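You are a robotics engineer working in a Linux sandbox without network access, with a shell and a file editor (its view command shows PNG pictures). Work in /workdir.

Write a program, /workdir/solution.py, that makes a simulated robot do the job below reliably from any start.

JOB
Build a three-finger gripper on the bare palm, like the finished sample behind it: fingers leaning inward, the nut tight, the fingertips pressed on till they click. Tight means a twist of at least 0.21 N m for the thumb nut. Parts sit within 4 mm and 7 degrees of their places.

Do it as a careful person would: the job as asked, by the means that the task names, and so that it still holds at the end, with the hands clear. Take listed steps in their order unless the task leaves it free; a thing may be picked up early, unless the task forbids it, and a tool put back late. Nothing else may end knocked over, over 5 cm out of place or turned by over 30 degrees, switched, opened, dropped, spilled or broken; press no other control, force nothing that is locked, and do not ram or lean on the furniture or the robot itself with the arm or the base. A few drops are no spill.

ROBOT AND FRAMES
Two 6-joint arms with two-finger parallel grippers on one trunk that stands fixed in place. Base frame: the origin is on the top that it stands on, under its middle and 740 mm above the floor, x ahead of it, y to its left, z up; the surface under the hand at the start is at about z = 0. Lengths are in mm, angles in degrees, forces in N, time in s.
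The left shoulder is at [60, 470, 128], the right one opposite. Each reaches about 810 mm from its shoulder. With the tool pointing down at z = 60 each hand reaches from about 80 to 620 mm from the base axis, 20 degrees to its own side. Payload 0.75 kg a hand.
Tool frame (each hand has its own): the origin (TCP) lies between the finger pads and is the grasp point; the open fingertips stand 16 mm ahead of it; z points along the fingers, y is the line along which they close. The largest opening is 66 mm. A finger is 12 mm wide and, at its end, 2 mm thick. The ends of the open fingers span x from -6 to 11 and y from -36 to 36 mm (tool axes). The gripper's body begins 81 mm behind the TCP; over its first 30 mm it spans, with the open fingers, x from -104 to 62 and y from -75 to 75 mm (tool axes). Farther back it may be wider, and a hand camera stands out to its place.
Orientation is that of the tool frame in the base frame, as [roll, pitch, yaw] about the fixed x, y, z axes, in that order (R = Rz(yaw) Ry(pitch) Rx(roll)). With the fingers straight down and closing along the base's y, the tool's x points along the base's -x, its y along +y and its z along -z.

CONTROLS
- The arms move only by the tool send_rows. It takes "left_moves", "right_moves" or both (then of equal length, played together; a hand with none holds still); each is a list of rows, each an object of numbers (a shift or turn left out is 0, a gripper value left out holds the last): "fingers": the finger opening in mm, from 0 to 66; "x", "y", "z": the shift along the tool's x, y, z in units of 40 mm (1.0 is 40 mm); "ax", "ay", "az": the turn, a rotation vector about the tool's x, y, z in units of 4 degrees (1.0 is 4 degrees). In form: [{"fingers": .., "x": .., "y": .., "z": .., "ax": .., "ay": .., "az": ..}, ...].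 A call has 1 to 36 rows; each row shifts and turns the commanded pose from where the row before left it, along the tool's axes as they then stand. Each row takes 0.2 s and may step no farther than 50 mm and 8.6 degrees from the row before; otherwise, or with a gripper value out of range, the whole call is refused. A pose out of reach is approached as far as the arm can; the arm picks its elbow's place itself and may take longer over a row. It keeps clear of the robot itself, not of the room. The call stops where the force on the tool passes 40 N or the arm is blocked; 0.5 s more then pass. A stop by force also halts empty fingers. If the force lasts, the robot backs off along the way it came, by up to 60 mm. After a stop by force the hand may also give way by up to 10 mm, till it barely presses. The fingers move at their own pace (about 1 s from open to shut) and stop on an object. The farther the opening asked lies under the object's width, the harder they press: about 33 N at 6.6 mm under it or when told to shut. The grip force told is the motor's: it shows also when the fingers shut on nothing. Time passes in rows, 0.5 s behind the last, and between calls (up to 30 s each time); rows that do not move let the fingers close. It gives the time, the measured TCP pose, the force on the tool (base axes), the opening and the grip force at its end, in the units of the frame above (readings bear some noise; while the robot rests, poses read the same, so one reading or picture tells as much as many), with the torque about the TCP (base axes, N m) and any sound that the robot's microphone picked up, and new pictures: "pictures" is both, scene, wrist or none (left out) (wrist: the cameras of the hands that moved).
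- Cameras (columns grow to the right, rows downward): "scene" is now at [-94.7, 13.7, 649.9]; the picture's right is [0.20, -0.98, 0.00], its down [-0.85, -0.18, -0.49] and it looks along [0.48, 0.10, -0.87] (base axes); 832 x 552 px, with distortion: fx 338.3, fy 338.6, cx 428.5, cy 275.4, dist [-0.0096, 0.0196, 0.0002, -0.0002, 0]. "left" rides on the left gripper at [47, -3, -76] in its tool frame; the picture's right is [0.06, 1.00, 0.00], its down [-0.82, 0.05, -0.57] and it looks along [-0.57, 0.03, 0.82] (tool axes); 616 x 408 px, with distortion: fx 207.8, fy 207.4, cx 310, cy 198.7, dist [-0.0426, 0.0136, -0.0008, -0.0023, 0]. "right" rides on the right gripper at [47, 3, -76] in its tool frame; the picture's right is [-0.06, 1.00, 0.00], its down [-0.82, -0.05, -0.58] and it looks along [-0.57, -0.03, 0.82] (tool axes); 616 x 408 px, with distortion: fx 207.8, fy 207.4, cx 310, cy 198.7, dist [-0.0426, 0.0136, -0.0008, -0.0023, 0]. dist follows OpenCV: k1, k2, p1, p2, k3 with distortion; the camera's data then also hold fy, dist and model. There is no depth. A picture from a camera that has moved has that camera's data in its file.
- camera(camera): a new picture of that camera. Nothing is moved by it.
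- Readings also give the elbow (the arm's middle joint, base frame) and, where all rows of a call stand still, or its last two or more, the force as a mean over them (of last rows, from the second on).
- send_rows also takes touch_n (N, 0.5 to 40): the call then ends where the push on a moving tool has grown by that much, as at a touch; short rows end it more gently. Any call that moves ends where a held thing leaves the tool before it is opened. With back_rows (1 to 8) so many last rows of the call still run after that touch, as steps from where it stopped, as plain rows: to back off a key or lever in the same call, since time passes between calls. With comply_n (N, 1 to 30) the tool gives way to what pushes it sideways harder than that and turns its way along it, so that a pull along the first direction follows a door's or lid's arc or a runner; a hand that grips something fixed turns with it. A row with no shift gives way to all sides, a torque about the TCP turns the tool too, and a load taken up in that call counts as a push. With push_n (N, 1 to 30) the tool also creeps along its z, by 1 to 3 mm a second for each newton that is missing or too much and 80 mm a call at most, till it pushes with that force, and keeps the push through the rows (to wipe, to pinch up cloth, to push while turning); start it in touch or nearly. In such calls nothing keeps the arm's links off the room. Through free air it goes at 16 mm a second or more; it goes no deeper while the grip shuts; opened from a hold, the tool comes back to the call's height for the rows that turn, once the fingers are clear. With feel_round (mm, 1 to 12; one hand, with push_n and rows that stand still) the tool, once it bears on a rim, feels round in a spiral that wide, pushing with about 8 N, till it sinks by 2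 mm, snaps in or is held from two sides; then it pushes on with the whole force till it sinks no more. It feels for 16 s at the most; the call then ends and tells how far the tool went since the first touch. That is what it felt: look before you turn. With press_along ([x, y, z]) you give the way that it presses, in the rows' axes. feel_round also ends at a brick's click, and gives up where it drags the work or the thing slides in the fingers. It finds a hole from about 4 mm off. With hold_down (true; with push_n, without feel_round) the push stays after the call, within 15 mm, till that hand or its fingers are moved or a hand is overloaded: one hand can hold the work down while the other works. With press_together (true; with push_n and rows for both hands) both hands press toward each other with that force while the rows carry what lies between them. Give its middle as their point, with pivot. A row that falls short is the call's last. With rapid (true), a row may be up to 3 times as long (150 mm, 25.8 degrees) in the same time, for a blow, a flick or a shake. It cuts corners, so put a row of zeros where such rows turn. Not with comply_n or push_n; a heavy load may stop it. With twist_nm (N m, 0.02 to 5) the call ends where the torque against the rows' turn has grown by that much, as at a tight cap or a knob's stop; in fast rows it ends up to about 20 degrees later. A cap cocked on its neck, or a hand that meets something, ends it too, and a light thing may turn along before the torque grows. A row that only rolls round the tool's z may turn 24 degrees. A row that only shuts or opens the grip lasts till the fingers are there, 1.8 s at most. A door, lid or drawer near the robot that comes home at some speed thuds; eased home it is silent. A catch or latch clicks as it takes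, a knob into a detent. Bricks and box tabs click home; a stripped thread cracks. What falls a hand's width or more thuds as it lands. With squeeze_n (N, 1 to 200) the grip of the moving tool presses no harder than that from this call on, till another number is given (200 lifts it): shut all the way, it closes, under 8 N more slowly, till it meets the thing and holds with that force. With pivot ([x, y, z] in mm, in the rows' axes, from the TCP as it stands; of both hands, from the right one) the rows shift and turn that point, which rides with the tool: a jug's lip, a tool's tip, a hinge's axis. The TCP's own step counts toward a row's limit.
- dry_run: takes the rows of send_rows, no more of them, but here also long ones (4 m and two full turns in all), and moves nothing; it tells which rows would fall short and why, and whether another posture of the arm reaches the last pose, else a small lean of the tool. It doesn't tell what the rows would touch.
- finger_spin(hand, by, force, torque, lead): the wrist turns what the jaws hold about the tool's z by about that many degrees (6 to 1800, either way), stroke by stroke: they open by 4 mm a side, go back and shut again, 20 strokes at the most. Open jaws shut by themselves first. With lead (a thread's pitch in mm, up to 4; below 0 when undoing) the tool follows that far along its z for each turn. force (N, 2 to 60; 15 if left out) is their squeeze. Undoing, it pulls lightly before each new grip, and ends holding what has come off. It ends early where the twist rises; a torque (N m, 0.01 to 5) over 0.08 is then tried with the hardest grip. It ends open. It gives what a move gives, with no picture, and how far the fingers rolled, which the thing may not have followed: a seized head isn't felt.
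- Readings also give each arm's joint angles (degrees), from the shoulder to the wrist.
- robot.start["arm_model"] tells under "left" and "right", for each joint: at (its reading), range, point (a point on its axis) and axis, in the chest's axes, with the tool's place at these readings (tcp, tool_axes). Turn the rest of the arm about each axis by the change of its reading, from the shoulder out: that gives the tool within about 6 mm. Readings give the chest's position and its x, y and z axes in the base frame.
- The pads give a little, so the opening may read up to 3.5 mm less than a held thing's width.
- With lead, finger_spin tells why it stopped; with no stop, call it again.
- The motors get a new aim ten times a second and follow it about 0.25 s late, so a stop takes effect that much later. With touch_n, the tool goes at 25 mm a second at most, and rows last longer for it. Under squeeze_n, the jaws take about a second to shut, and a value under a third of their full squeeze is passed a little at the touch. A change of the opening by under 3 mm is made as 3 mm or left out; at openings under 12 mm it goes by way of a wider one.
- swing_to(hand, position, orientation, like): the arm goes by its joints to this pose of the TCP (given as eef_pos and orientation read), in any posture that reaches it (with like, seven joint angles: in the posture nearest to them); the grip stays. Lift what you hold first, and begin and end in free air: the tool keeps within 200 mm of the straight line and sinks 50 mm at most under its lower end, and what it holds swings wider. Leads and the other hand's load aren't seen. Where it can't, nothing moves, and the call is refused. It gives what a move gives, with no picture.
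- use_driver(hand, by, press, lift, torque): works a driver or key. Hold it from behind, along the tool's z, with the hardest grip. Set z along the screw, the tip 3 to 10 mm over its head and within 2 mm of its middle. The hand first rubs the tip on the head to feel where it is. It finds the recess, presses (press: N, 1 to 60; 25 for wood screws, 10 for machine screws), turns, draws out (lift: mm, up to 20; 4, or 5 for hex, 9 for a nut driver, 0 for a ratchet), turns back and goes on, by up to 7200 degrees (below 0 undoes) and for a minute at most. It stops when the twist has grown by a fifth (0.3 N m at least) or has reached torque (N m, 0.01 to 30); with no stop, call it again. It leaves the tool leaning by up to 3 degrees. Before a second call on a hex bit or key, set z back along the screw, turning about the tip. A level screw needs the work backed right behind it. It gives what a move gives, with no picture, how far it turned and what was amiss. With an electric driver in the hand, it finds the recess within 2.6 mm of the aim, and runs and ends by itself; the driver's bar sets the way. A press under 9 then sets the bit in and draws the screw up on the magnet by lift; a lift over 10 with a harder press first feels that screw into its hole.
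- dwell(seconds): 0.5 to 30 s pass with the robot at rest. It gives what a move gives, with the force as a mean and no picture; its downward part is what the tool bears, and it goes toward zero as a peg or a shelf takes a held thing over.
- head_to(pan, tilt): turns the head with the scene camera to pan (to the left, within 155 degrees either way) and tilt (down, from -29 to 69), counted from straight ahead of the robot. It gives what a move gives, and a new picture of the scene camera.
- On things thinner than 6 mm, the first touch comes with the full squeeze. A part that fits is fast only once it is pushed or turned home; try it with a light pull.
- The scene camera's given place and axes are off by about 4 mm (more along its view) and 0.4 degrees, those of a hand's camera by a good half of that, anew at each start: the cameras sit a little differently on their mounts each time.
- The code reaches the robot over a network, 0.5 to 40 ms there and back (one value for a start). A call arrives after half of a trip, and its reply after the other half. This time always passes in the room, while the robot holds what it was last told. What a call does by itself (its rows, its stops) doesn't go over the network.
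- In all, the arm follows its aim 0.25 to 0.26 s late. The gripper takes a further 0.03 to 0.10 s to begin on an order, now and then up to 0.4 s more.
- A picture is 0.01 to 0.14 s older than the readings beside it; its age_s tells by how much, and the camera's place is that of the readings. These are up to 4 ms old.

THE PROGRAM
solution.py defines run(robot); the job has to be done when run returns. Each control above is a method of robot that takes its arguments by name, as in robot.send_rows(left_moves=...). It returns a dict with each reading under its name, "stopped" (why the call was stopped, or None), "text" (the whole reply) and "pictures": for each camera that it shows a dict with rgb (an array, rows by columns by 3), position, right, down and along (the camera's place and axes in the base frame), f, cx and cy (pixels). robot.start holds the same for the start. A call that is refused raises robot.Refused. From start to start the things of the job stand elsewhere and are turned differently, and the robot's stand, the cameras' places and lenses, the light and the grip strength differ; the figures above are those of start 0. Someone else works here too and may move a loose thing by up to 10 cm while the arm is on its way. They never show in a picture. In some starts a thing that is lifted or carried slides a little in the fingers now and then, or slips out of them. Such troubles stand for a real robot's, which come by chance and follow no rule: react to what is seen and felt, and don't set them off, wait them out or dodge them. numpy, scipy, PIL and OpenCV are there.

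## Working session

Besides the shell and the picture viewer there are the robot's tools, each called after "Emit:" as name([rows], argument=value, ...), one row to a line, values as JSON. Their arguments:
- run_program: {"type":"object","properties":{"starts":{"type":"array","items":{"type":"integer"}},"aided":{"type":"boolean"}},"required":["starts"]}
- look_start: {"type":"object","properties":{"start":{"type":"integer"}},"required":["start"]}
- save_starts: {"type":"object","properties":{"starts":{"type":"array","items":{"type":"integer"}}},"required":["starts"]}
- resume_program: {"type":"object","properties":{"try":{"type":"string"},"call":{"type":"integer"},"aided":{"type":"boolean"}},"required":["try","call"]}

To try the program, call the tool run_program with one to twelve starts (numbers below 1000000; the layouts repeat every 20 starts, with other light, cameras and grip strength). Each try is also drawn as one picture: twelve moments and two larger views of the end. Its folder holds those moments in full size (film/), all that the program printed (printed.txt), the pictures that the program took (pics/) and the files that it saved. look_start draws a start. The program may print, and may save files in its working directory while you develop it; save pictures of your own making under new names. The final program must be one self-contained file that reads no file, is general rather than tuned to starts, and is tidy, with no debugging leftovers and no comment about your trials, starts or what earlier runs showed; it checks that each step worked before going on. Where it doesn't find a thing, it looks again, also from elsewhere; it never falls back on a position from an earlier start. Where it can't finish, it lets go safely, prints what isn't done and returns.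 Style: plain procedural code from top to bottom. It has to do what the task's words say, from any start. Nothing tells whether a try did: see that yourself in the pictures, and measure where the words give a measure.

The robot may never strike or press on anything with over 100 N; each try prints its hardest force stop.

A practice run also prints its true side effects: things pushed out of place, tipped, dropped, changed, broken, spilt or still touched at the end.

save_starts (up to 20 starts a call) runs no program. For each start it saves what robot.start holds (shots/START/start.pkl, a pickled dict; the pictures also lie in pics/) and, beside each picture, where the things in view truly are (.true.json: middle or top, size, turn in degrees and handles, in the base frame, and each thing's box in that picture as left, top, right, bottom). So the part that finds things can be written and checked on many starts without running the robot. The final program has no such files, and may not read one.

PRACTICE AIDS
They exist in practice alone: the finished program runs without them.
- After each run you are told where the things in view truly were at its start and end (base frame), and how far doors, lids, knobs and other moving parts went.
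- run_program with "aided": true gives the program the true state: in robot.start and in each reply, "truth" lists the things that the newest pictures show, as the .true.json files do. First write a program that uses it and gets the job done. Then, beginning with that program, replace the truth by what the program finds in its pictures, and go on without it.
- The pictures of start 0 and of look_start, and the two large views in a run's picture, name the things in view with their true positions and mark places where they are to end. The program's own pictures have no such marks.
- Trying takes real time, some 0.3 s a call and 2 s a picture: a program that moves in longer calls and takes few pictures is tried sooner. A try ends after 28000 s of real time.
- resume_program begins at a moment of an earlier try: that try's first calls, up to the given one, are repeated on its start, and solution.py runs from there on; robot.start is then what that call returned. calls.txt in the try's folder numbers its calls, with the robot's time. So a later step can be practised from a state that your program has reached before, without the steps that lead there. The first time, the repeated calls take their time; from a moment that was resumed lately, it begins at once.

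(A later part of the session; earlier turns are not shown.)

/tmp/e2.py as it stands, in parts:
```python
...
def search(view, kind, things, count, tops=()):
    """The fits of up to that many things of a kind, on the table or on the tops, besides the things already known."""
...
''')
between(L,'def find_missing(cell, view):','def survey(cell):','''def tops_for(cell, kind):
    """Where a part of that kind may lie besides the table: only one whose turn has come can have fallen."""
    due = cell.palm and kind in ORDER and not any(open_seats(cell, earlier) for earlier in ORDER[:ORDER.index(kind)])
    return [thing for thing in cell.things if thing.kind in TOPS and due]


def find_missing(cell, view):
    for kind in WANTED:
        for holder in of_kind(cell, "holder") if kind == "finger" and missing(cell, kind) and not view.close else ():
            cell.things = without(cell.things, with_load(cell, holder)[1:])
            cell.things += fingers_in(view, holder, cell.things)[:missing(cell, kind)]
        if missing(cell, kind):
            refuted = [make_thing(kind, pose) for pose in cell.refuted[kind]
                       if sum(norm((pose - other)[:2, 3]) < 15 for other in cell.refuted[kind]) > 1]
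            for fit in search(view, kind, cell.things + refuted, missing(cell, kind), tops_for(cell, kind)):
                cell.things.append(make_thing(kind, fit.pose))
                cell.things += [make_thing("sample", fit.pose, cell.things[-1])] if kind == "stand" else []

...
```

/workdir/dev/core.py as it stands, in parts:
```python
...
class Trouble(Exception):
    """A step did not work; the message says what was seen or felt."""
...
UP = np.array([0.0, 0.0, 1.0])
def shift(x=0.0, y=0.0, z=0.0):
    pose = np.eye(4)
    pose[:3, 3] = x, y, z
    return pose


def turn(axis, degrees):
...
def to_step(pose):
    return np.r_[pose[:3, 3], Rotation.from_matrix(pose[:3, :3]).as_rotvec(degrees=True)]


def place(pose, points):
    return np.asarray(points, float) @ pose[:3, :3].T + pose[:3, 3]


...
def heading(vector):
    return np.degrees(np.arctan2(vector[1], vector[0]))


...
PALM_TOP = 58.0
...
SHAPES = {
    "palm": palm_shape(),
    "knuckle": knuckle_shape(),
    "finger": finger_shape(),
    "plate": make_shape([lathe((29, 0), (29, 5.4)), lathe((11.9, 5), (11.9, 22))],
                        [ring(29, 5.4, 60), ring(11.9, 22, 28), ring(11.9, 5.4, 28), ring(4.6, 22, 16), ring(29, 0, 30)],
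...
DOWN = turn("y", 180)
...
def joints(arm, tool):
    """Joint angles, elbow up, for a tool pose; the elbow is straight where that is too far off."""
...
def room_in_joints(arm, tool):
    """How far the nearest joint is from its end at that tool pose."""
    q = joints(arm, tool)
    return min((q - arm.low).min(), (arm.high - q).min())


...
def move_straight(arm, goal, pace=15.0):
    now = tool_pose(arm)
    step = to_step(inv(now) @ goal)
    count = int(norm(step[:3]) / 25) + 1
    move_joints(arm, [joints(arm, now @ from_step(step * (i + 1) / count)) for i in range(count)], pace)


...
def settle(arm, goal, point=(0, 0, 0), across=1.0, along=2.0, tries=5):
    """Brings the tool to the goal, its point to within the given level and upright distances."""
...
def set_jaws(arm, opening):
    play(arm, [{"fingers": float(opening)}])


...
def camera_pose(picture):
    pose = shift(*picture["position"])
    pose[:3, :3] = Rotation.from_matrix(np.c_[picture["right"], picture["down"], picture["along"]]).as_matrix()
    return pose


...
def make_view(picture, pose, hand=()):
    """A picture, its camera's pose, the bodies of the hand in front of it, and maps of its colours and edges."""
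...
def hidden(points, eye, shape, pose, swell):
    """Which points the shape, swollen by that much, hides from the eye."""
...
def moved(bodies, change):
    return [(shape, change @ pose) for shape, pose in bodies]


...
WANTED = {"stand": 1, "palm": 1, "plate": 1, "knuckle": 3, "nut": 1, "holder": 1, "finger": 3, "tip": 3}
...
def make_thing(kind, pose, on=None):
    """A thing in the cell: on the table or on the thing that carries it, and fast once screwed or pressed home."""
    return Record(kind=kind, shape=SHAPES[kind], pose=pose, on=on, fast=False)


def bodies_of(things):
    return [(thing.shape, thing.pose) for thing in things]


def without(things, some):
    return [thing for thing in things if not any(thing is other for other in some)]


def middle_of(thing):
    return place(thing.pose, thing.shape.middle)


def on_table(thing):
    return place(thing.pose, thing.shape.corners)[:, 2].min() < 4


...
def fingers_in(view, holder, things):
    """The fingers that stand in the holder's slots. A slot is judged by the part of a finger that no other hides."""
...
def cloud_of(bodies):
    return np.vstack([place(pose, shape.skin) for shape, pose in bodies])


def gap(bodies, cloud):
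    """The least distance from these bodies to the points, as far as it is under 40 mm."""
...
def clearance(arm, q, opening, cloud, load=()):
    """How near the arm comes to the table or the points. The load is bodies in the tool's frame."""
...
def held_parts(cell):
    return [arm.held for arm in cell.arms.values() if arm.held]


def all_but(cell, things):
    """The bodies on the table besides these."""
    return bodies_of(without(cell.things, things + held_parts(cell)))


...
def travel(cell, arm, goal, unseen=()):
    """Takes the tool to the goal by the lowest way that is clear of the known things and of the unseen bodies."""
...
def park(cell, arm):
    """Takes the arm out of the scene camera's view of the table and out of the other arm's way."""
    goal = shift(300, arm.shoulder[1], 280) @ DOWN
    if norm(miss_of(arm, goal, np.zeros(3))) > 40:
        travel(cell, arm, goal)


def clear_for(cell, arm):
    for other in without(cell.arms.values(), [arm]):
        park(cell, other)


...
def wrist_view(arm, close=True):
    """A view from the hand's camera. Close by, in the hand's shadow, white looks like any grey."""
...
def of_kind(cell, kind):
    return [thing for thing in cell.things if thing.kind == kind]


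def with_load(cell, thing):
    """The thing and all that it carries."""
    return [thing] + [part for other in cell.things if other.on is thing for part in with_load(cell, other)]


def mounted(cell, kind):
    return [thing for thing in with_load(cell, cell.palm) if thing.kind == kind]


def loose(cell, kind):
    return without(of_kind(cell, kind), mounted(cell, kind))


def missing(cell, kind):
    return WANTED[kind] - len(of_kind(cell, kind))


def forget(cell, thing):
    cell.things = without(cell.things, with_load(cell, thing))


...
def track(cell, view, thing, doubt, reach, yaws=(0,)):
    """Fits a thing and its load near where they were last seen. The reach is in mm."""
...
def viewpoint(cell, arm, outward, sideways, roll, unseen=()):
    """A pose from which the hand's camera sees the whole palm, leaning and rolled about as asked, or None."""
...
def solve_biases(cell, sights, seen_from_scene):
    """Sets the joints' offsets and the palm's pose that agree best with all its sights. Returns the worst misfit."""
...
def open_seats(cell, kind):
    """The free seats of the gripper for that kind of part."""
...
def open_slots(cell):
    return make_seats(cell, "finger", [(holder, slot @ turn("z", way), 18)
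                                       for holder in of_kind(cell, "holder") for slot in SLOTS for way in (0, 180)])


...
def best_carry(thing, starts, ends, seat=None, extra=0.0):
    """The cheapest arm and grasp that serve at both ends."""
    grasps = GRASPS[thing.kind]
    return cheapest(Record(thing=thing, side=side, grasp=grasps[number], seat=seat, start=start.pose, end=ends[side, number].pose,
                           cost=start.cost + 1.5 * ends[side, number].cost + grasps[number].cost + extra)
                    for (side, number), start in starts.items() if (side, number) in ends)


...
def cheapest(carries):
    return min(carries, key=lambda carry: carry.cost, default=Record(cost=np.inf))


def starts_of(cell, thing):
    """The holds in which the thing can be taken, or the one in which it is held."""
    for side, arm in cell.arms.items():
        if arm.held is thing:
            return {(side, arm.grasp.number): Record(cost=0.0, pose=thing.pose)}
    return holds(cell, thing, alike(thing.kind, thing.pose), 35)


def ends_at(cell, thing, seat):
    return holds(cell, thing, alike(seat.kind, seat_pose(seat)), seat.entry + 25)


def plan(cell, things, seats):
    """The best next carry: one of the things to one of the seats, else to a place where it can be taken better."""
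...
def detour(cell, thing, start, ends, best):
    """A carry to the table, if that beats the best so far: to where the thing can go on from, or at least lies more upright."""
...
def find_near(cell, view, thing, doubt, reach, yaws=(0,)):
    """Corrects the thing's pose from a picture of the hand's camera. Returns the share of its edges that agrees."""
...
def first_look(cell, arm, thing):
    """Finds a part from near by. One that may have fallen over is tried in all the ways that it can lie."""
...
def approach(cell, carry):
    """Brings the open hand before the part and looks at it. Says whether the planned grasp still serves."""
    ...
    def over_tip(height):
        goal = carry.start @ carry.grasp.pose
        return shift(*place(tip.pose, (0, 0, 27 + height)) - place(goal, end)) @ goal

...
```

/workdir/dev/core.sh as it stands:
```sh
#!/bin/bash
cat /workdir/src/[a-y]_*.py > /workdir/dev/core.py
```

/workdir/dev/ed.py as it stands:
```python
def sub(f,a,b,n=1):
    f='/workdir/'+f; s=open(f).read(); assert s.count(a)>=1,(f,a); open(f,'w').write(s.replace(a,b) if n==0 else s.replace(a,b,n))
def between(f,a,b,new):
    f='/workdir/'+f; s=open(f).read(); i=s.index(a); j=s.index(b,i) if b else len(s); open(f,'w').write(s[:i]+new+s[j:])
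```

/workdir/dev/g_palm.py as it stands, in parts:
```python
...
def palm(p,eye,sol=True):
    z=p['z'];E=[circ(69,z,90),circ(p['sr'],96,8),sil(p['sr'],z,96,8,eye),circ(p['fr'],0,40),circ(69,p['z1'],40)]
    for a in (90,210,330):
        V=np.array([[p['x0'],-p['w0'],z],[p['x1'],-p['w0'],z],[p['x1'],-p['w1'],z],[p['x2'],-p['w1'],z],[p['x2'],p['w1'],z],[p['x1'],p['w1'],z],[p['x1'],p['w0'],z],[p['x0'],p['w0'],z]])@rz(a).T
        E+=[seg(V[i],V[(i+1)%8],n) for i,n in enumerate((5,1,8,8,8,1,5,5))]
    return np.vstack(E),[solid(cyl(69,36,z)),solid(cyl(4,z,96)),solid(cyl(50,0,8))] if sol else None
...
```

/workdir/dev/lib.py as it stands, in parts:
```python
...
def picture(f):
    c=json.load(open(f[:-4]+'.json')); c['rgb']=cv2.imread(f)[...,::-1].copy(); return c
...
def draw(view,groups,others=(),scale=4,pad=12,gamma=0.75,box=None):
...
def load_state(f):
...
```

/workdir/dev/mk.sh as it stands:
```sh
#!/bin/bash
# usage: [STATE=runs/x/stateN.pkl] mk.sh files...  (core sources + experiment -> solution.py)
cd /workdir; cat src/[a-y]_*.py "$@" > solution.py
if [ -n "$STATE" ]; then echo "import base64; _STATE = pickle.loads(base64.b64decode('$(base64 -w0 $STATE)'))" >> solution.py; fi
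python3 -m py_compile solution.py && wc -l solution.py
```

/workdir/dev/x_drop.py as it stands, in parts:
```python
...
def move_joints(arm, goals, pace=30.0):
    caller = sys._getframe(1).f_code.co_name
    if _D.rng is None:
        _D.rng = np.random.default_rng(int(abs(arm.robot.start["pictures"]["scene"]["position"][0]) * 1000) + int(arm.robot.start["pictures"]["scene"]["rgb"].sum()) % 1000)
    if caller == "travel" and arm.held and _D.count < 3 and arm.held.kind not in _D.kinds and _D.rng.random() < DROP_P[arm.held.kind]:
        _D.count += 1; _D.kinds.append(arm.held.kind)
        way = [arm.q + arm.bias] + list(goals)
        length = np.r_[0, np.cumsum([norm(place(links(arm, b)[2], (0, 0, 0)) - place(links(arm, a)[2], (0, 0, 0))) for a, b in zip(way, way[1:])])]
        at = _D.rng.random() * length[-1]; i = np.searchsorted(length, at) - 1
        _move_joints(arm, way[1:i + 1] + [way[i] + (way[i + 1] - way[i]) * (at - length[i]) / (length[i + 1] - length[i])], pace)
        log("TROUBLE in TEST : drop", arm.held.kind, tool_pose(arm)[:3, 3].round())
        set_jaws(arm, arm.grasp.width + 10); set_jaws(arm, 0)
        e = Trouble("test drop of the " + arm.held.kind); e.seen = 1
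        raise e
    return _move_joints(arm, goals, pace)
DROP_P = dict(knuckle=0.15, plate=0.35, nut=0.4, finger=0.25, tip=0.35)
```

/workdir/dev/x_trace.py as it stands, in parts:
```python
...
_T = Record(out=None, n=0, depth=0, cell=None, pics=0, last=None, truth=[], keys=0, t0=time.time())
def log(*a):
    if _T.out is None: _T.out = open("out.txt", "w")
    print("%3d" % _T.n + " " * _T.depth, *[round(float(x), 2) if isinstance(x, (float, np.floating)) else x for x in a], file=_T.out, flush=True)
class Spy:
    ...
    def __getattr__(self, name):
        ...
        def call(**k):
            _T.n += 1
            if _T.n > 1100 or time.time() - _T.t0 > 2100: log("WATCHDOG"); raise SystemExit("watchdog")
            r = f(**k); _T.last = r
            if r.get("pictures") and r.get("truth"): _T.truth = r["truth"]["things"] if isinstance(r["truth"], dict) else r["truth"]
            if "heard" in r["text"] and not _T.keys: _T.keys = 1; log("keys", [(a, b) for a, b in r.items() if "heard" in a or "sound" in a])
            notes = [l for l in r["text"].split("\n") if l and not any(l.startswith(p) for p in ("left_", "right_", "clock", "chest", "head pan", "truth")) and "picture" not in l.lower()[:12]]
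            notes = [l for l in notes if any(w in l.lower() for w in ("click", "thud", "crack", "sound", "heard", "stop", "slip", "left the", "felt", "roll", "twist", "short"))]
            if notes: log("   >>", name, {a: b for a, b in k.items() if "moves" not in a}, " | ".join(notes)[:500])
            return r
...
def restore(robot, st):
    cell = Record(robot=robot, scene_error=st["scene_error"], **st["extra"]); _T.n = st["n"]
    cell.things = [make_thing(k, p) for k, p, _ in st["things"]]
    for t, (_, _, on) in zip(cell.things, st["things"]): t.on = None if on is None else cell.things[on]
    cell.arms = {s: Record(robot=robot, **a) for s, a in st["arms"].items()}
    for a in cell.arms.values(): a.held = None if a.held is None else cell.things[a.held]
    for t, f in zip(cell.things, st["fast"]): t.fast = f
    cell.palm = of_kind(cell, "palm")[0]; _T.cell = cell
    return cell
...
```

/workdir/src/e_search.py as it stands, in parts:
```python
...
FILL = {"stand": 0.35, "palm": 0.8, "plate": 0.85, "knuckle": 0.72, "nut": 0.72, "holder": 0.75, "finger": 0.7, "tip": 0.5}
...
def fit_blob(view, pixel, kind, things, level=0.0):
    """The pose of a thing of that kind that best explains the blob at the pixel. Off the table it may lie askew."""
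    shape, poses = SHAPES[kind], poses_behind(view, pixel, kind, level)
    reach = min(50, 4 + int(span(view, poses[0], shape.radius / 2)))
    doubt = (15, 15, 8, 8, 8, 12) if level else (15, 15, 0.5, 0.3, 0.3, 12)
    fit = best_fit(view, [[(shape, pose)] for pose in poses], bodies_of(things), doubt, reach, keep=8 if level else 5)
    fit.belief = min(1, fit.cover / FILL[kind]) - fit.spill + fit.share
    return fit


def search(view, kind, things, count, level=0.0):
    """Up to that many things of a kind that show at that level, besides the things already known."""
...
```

```bash
cd /workdir && python3 - <<'EOF'
s=open('/tmp/e2.py').read()
a=s.index("def find_missing(cell, view):\n    for kind in WANTED:"); b=s.index("''')",a)
s=s[:a]+'''def find_missing(cell, view):
    """Adds what shows of the missing things, but not at places where a near look has twice found nothing."""
    for kind in WANTED:
        refuted = [make_thing(kind, pose) for pose in cell.refuted[kind]
                   if sum(norm((pose - other)[:2, 3]) < 15 for other in cell.refuted[kind]) > 1]
        for holder in of_kind(cell, "holder") if kind == "finger" and missing(cell, kind) else ():
            standing = fingers_in(view, holder, without(cell.things, with_load(cell, holder)[1:]))
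            new = [finger for finger in standing
                   if all(norm((finger.pose - other.pose)[:3, 3]) > 15 for other in of_kind(cell, kind) + refuted)]
            cell.things += new[:missing(cell, kind)]
        for fit in search(view, kind, cell.things + refuted, missing(cell, kind), tops_for(cell, kind)) if missing(cell, kind) else ():
            cell.things.append(make_thing(kind, fit.pose))
            if kind == "stand":
                cell.things.append(make_thing("sample", fit.pose, cell.things[-1]))


'''+s[b:]
s+='''
between(L,'def viewpoint(','def solve_biases(',\'\'\'def viewpoint(cell, arm, spot, outward, sideways, roll, unseen=()):
    """A pose from which the hand's camera sees the spot and its surroundings, leaning and rolled about as asked, or None."""
    cloud = cloud_of([*all_but(cell, []), *unseen])
    for lean in range(outward, 61, 8):
        for distance in (105, 140, 180, 220):
            pose = (shift(*spot) @ turn("z", heading(spot - arm.shoulder)) @ turn("y", -lean) @ turn("x", sideways)
                    @ turn("z", roll) @ DOWN @ shift(-25, 0, -distance))
            if room_in_joints(arm, pose) > 12 and clearance(arm, joints(arm, pose), 66, cloud) > 35:
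                return pose
    return None


\'\'\')
sub(L,'viewpoint(cell, arm, outward, sideways, roll)','viewpoint(cell, arm, place(cell.palm.pose, PALM_TOP * UP), outward, sideways, roll)')
sub(K,'viewpoint(cell, arm, outward, sideways, roll, unseen)','viewpoint(cell, arm, place(cell.palm.pose, PALM_TOP * UP), outward, sideways, roll, unseen)')
between(K,'        for view in views if kind != "plate" else ():','    park(cell, arm)\\n\\n\\ndef back_off',\'\'\'        for view in views:
            fits = search(view, kind, cell.things, missing(cell, kind), tops_for(cell, kind)) if missing(cell, kind) else []
            cell.things += [make_thing(kind, fit.pose) for fit in fits if fit.share > 0.5]
\'\'\')
between(H,'def first_look(','def approach(',\'\'\'def first_look(cell, arm, thing):
    """Finds a part from near by. One that may have fallen is tried in all the ways and places that it can lie."""
    view, upright = wrist_view(arm, close=thing.kind != "plate" or on_table(thing)), thing.pose[2, 2] > 0.95 and on_table(thing)
    if thing.on and thing.on.kind == "holder":
        find_near(cell, view, thing.on, (12, 12, 3, 1, 1, 4), 22, range(-8, 9, 4))
        find_near(cell, view, thing, (2, 2, 1, 2, 2, 3), 3)
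    elif thing.on:
        find_near(cell, view, thing, (4, 4, 3, 3, 3, 4), 10)
    else:
        yaws = (0,) if upright and not thing.shape.period else (-20, -10, 0, 10, 20)
        fit = track(cell, view, thing, (12, 12, 0.2, 0.7, 0.7, 8) if on_table(thing) else (8, 8, 5, 5, 5, 8), 25, yaws)
        if not upright or fit.share < 0.6:
            for other in search(view, thing.kind, without(cell.things, [thing]), 1, tops_for(cell, thing.kind)):
                if other.share > fit.share + 0.05 * upright and norm((other.pose - thing.pose)[:2, 3]) < 150:
                    fit = other
        thing.pose = fit.pose
        find_near(cell, view, thing, (2, 2, 0.2, 0.3, 0.3, 2), 1)
    thing.examined = True


\'\'\')
sub(H,'wrist_view(arm, close=thing.kind != "plate" or on_table(thing))','wrist_view(arm)')
sub(H,'''+"""'''    return (norm(to_step(inv(carry.start) @ thing.pose)[3:]) < 30 and room_in_joints(arm, thing.pose @ grasp.pose) > 3
''','''    change = to_step(inv(carry.start) @ thing.pose)
    return (norm(change[:3]) < 30 and norm(change[3:]) < 30 and room_in_joints(arm, thing.pose @ grasp.pose) > 3
''')
"""+'''
open('/workdir/'+H,'a').write(\'\'\'

def examine(cell, thing):
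    """Looks at a part from the side from which the least of it is hidden."""
    points, others = place(thing.pose, thing.shape.skin), all_but(cell, [thing])

    def in_sight(arm, goal):
        return 1 - np.mean(np.any([hidden(points, (goal @ arm.mount)[:3, 3], *body, -2) for body in others], axis=0))

    ways = [(arm, viewpoint(cell, arm, middle_of(thing), outward, sideways, 0))
            for arm in cell.arms.values() for outward, sideways in ((20, 0), (-5, 0), (45, 0), (20, 25), (20, -25))]
    ways = [(arm, goal) for arm, goal in ways if goal is not None]
    if not ways:
        forget(cell, thing)
        raise Trouble(f"the {thing.kind} is out of reach")
    arm, goal = max(ways, key=lambda way: in_sight(*way) - norm(way[1][:3, 3] - middle_of(thing)) / 600)
    clear_for(cell, arm)
    set_jaws(arm, 66)
    travel(cell, arm, goal)
    first_look(cell, arm, thing)


def shoves(cell, thing):
    """The ways to push a part along with shut jaws, each as the tool's poses, with its cost."""
    cloud = cloud_of(all_but(cell, [thing]))
    cloud = cloud[norm(cloud - middle_of(thing), axis=1) < 330]
    own, middle = place(thing.pose, thing.shape.skin), middle_of(thing)
    for way in range(0, 360, 30):
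        ahead = turn("z", way)[:3, 0]
        rooms = [gap(moved(bodies_of([thing]), shift(*length * ahead + 4 * UP)), cloud) for length in (0, 15, 30, 45, 60)]
        if min(rooms[1:]) < min(rooms[0], 3) - 2:
            continue
        start = middle - ahead * (((middle - own) @ ahead).max() + 14)
        start[2] = own[:, 2].min() + 8
        merit = rooms[-1] - norm((middle + 60 * ahead)[:2] - [260, 0]) / 8
        for arm, (lean, side), roll in itertools.product(cell.arms.values(), LEANS, range(0, 360, 90)):
            tool = shift(*start) @ turn("z", side) @ turn("y", lean) @ turn("z", way - side + roll) @ DOWN @ shift(*-JAW_END)
            poses = [tool @ shift(z=-45)] + [shift(*length * ahead) @ tool for length in (0, 25, 50, 70)]
            if min(room_in_joints(arm, pose) for pose in poses) > 12:
                yield Record(arm=arm, poses=poses, cost=lean / 5 - merit, cloud=cloud)


def shove(cell, thing):
    """Pushes a part that no grasp can take toward free room."""
    for way in sorted(shoves(cell, thing), key=lambda way: way.cost):
        arm, own = way.arm, place(thing.pose, thing.shape.skin)
        if (all(clearance(arm, joints(arm, pose), 0, way.cloud) > 3 for pose in way.poses)
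                and all(clearance(arm, joints(arm, pose), 0, own) > 2 for pose in way.poses[:2])):
            clear_for(cell, arm)
            set_jaws(arm, 0)
            travel(cell, arm, way.poses[0])
            forget(cell, thing)
            settle(arm, way.poses[1], JAW_END, across=3, tries=2)
            move_straight(arm, way.poses[-1], 8)
            move_straight(arm, way.poses[-1] @ shift(z=-45), 8)
            raise Trouble(f"the {thing.kind} had to be pushed clear")
    raise Trouble(f"no grasp brings the {thing.kind} to its place")
\'\'\')
sub(H,'PADS = np.array([3.3, 0.0, 8.0])\\n','PADS = np.array([3.3, 0.0, 8.0])\\nJAW_END = np.array([3.3, 0.0, 16.5])\\n# How far and toward which side the hand may lean when it pushes a part along.\\nLEANS = [(0, 0), *itertools.product((22, 44), range(0, 360, 45))]\\n')
J='src/j_mount.py'
sub(J,'    arm, end = cell.arms[carry.side], np.array([3.3, 0, 16.5])\\n','    arm = cell.arms[carry.side]\\n')
sub(J,'- place(goal, end))','- place(goal, JAW_END))')
sub(J,'over_tip(height - 4), end)','over_tip(height - 4), JAW_END)')
between(G,'    best = cheapest(best_carry(thing, start, end, seat) for thing, start in starts for seat, end in ends)','def detour(',\'\'\'    best = cheapest(best_carry(thing, start, end, seat) for thing, start in starts for seat, end in ends)
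    if best.cost > 9 and things[0].kind == "finger":
        slots = [(seat, ends_at(cell, things[0], seat)) for seat in open_slots(cell) if things[0].on is None]
        best = cheapest([best, *moves_between_seats(cell, starts, ends),
                         *(best_carry(thing, start, end, seat, 8) for thing, start in starts for seat, end in slots)])
        ends += [(seat, {key: Record(cost=hold.cost + 5, pose=hold.pose) for key, hold in end.items()}) for seat, end in slots]
    for thing, start in starts:
        if best.cost > 8.5 and start:
            best = detour(cell, thing, start, [end for _, end in ends], best)
    return best


def moves_between_seats(cell, starts, ends):
    """A finger can move on from a seat that is easier to fill."""
    for finger in () if held_parts(cell) else mounted(cell, "finger"):
        here = starts_of(cell, finger)
        refill = cheapest(best_carry(thing, start, here) for thing, start in starts).cost
        yield from (best_carry(finger, here, end, seat, refill + 3) for seat, end in ends)


\'\'\')
sub(G,'else to a place where it can be taken better."""','else to a place where it can be taken better.\\n\\n    Such a place is a free spot of the table or, for a finger that lies, a slot of the holder.\\n    """')
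sub(K,'    arm = cell.arms[carry.side]\\n    clear_for(cell, arm)\\n    if not arm.held:',\'\'\'    if carry.cost == np.inf:
        if held_parts(cell):
            raise Trouble(f"there is no place for the {things[0].kind}")
        (shove if things[0].examined else examine)(cell, things[0])
        return
    arm = cell.arms[carry.side]
    clear_for(cell, arm)
    if not arm.held:\'\'\')
sub(K,'arm.mishaps > 2','arm.mishaps > 1')
sub('dev/t_scene.py',"new+=search(v,k,things+new,n-len(new))","new+=[make_thing(k,f.pose) for f in search(v,k,things+new,n-len(new))]")
sub('dev/t_plan.py',"for t in search(v,'stand',cell.things,1): cell.things+=[t,make_thing('sample',t.pose,t)]","for f in search(v,'stand',cell.things,1): t=make_thing('stand',f.pose); cell.things+=[t,make_thing('sample',t.pose,t)]")
sub('dev/x_trace.py','    log("plan", r.thing.kind','    if r.cost == np.inf: return log("TROUBLE in plan : nothing")\\n    log("plan", r.thing.kind')
sub('dev/x_trace.py','"inspect", "look_around"):','"inspect", "look_around", "examine", "shove"):')
sub('dev/sum.py',"'press_home')","'press_home','examine','shove')")
'''
open('/tmp/e2.py','w').write(s)
EOF
PYTHONPATH=dev python3 /tmp/e2.py && dev/core.sh && cat > dev/t_ng.py <<'EOF'
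from lib import *
import core
def show(t): return '%s%s %s z%s'%(t.kind,'*' if t.on else '',middle_of(t).round(),t.pose[:3,2].round(1))
for f,kind,pic in (('021_start127/state483.pkl','finger','521'),('021_start128/state102.pkl','knuckle','123'),('021_start124/state403.pkl','finger','479'),('021_start121/state500.pkl','finger','546')):
    cell=load_state('runs/'+f); print(f)
    cell.things=without(cell.things,[t for t in loose(cell,kind)])
    cell.refuted={k:[] for k in WANTED}
    d='runs/'+f.split('/')[0]+'/pics/'; p=sorted(glob.glob(d+'???_scene.png'),key=lambda x:abs(int(x[len(d):][:3])-int(pic)))[0]
    c=picture(p); v=make_view(c,cell.scene_error@camera_pose(c)); t0=time.time()
    find_missing(cell,v); print(' found %.1fs'%(time.time()-t0),[show(t) for t in loose(cell,kind)]); t0=time.time()
    things=[t for t in loose(cell,kind) if not t.on]
    if not things: continue
    c=plan(cell,things,open_seats(cell,kind))
    if c.cost<np.inf: print(' plan %.1fs'%(time.time()-t0),c.side,c.grasp.pitch,c.grasp.width,c.cost,c.seat and c.seat.host.kind,c.end[:3,3])
    t0=time.time(); thing=things[0]; ways=sorted(shoves(cell,thing),key=lambda w:w.cost); own=place(thing.pose,thing.shape.skin)
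    for i,way in enumerate(ways):
        arm=way.arm
        if all(clearance(arm, joints(arm, pose), 0, way.cloud) > 3 for pose in way.poses) and all(clearance(arm, joints(arm, pose), 0, own) > 2 for pose in way.poses[:2]):
            print(' shove',i,len(ways),arm.side,place(way.poses[1],JAW_END),'->',place(way.poses[-1],JAW_END),way.poses[1][:3,2],'%.1fs'%(time.time()-t0)); break
    else: print(' no shove',len(ways),'%.1fs'%(time.time()-t0))
EOF
cd dev && export OMP_NUM_THREADS=1 OPENBLAS_NUM_THREADS=1 && python3 t_ng.py
```

```text
021_start127/state483.pkl
 found 1.1s ['finger [256.  -8.   9.] z[-0.8  0.7  0. ]']
 plan 11.6s right -90 20.0 30.8971420499904 None [ 71.   -83.35   9.  ]
 shove 0 554 left [219.88 -28.48   7.93] -> [280.5    6.52   7.93] [ 0.  0. -1.] 0.7s
021_start128/state102.pkl
 found 2.0s ['knuckle [256. -27.  12.] z[-1.  -0.2 -0. ]']
 shove 328 427 left [219.9  -26.57   8.  ] -> [289.9  -26.57   8.  ] [ 0.26  0.26 -0.93] 1.1s
021_start124/state403.pkl
 found 5.8s ['finger* [ 321. -335.   52.] z[-0. -0.  1.]']
021_start121/state500.pkl
 found 2.7s ['finger* [ 348. -293.   54.] z[-0. -0.  1.]']
```

```bash
cd /workdir/dev && export OMP_NUM_THREADS=1 OPENBLAS_NUM_THREADS=1 && cat > t_ng2.py <<'EOF'
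from lib import *
import core
ims=[]
_fb=core.fit_blob
def fb(view,pixel,kind,things,top=None):
    f=_fb(view,pixel,kind,things,top); print('  blob',pixel,top and top.kind,'cover %.2f spill %.2f share %.2f belief %.2f'%(f.cover,f.spill,f.share,f.belief),place(f.pose,SHAPES[kind].middle),f.pose[:3,2],f.pose[2,0].round(1))
    ims.append(draw(view,[[(SHAPES[kind],f.pose)]],bodies_of(things),scale=300)); return f
core.fit_blob=fb
for f,kind,pic in (('021_start124/state403.pkl','finger','479'),('021_start121/state500.pkl','finger','546')):
    cell=load_state('runs/'+f); print(f)
    cell.things=without(cell.things,[t for t in loose(cell,kind)])
    cell.refuted={k:[] for k in WANTED}
    d='runs/'+f.split('/')[0]+'/pics/'; p=sorted(glob.glob(d+'???_scene.png'),key=lambda x:abs(int(x[len(d):][:3])-int(pic)))[0]
    c=picture(p); v=make_view(c,cell.scene_error@camera_pose(c)); t0=time.time()
    find_missing(cell,v)
ims=[np.pad(i,((0,310-i.shape[0]),(0,310-i.shape[1]),(0,0))) for i in ims][:12]
while len(ims)%4: ims.append(ims[0]*0)
cv2.imwrite('/tmp/m.png',np.vstack([np.hstack(ims[i:i+4]) for i in range(0,len(ims),4)]))
EOF
python3 t_ng2.py
```

```text
021_start124/state403.pkl
  blob [540. 197.] None cover 0.88 spill 0.00 share 0.86 belief 1.86 [ 371.55 -216.93   11.72] [0.31 0.95 0.09] 1.0
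  blob [540. 197.] holder cover 0.86 spill 0.00 share 0.85 belief 1.70 [ 359.24 -211.44   28.87] [ 0.36  0.93 -0.  ] 1.0
  blob [165. 120.] None cover 0.08 spill 0.00 share 0.59 belief 0.71 [528.41 494.95   8.79] [ 0.71  0.66 -0.26] -1.0
  blob [564. 201.] None cover 0.88 spill 0.00 share 0.85 belief 1.85 [ 371.62 -216.79   11.7 ] [0.3  0.95 0.09] 1.0
  blob [564. 201.] holder cover 0.86 spill 0.00 share 0.84 belief 1.69 [ 359.41 -211.56   28.63] [ 0.37  0.93 -0.  ] 1.0
021_start121/state500.pkl
  blob [508. 231.] None cover 0.35 spill 0.00 share 0.97 belief 1.47 [ 312.97 -149.94    9.01] [ 0.31  0.95 -0.  ] 0.0
  blob [508. 231.] palm cover 0.56 spill 0.04 share 0.70 belief 1.31 [ 245.04 -153.08  106.52] [-0.42  0.51  0.75] -0.5
```

View /tmp/m.png

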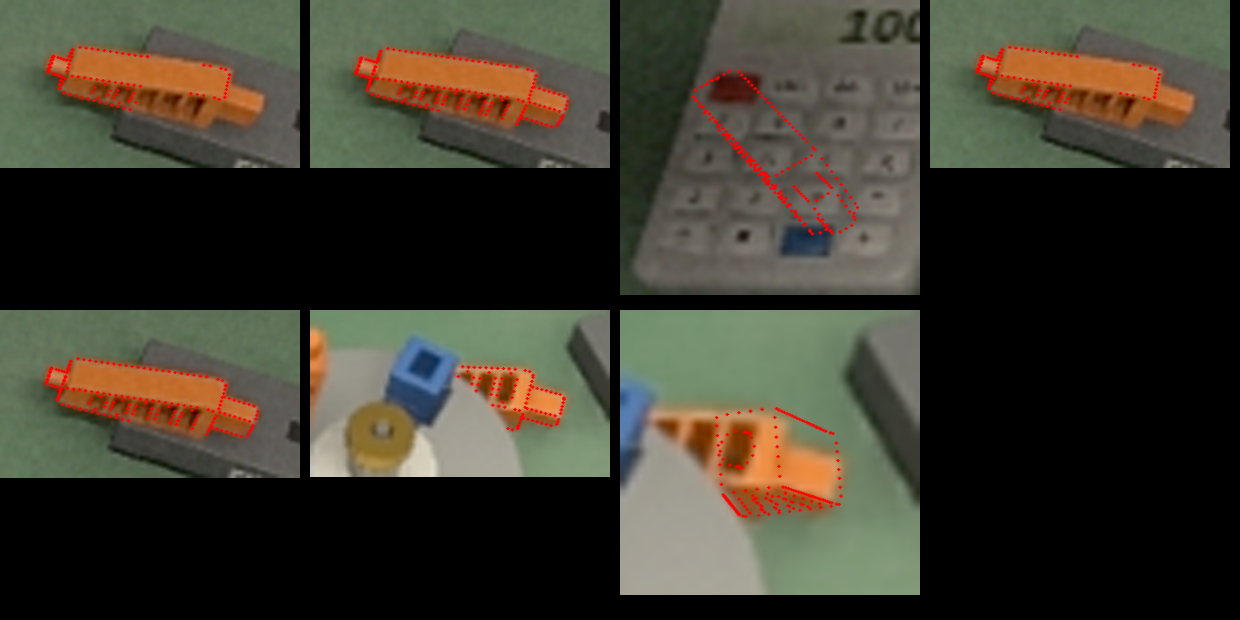

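```bash
cd /workdir && cat > /tmp/e3.py <<'EOF'
from ed import *
E='src/e_search.py'
sub(E,'''    fit.belief = min(1, fit.cover / FILL[kind]) - fit.spill + fit.share
    if top:
        fit.belief -= 0.15 if is_over(top, place(fit.pose, shape.middle), shape.radius / 2) else 1
    return fit
''','''    middle = place(fit.pose, shape.middle)
    possible = gap(others, middle[None]) > 0 and (not top or is_over(top, middle, shape.radius / 2))
    fit.belief = min(1, fit.cover / FILL[kind]) - fit.spill + fit.share - 0.15 * bool(top) if possible else 0
    return fit
''')
sub(E,'''        apart = gap(bodies_of(known), place(fit.pose, [SHAPES[kind].middle])) > 0
        if apart and fit.cover > 0.6 * FILL[kind] and fit.spill''','''        if fit.cover > (0.35 if tops else 0.6) * FILL[kind] and fit.spill''')
EOF
PYTHONPATH=dev python3 /tmp/e3.py && dev/core.sh && cd dev && export OMP_NUM_THREADS=1 OPENBLAS_NUM_THREADS=1 && python3 t_ng.py | tail -8; nproc; (for s in 0 5 10 15; do python3 t_scene.py $s $((s+1)) $((s+2)) $((s+3)) $((s+4)) & done; wait) | cut -c1-150 | grep -v "s $"
```

```text
 shove 328 427 left [219.9  -26.57   8.  ] -> [289.9  -26.57   8.  ] [ 0.26  0.26 -0.93] 1.1s
021_start124/state403.pkl
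 found 2.6s ['finger* [ 321. -335.   52.] z[-0. -0.  1.]', 'finger [ 359. -211.   29.] z[ 0.4  0.9 -0. ]']
 no shove 463 2.0s
021_start121/state500.pkl
 found 2.5s ['finger* [ 348. -293.   54.] z[-0. -0.  1.]', 'finger [ 313. -150.    9.] z[ 0.3  1.  -0. ]']
 plan 4.7s right -105 24.4 34.10505565945308 None [307.72  22.98   9.  ]
 shove 4 274 right [ 267.45 -176.22    7.99] -> [ 328.07 -141.22    7.99] [-0.37  0.   -0.93] 0.4s
1
../shots/10/pics/000_scene.png 8.4s stand MISSING 1 | tip !!397/0/0
../shots/5/pics/000_scene.png 9.9s stand MISSING 1
../shots/6/pics/000_scene.png 7.1s finger !!55/-0/90
../shots/2/pics/000_scene.png 6.4s stand MISSING 1
../shots/17/pics/000_scene.png 6.1s stand MISSING 1
../shots/18/pics/000_scene.png 6.4s stand MISSING 1
../shots/13/pics/000_scene.png 5.9s stand MISSING 1
```

```bash
cd /workdir && PYTHONPATH=dev python3 - <<'EOF'
from ed import *
sub('src/i_handle.py','        start[2] = own[:, 2].min() + 8\n','        start[2] = max(own[:, 2].min() + 8, middle[2] - 3)\n')
sub('dev/x_drop.py','DROP_P = dict(knuckle=0.15, plate=0.35, nut=0.4, finger=0.25, tip=0.35)','''DROP_P = dict(knuckle=0.25, plate=0.3, nut=0.5, finger=0.4, tip=0.5)
def tighten(cell, nut): nut.fast = True''')
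sub('dev/x_drop.py','_D.count < 3','_D.count < 4')
sub('dev/x_trace.py','_T.n > 1100 or time.time() - _T.t0 > 2100','_T.n > 1000 or time.time() - _T.t0 > 2100')
sub('dev/x_trace.py','    for t, f in zip(cell.things, st["fast"]): t.fast = f','    for t, f in zip(cell.things, st["fast"]): t.fast = f')
EOF
dev/mk.sh dev/x_trace.py dev/x_drop.py
```

```text
2000 solution.py
```

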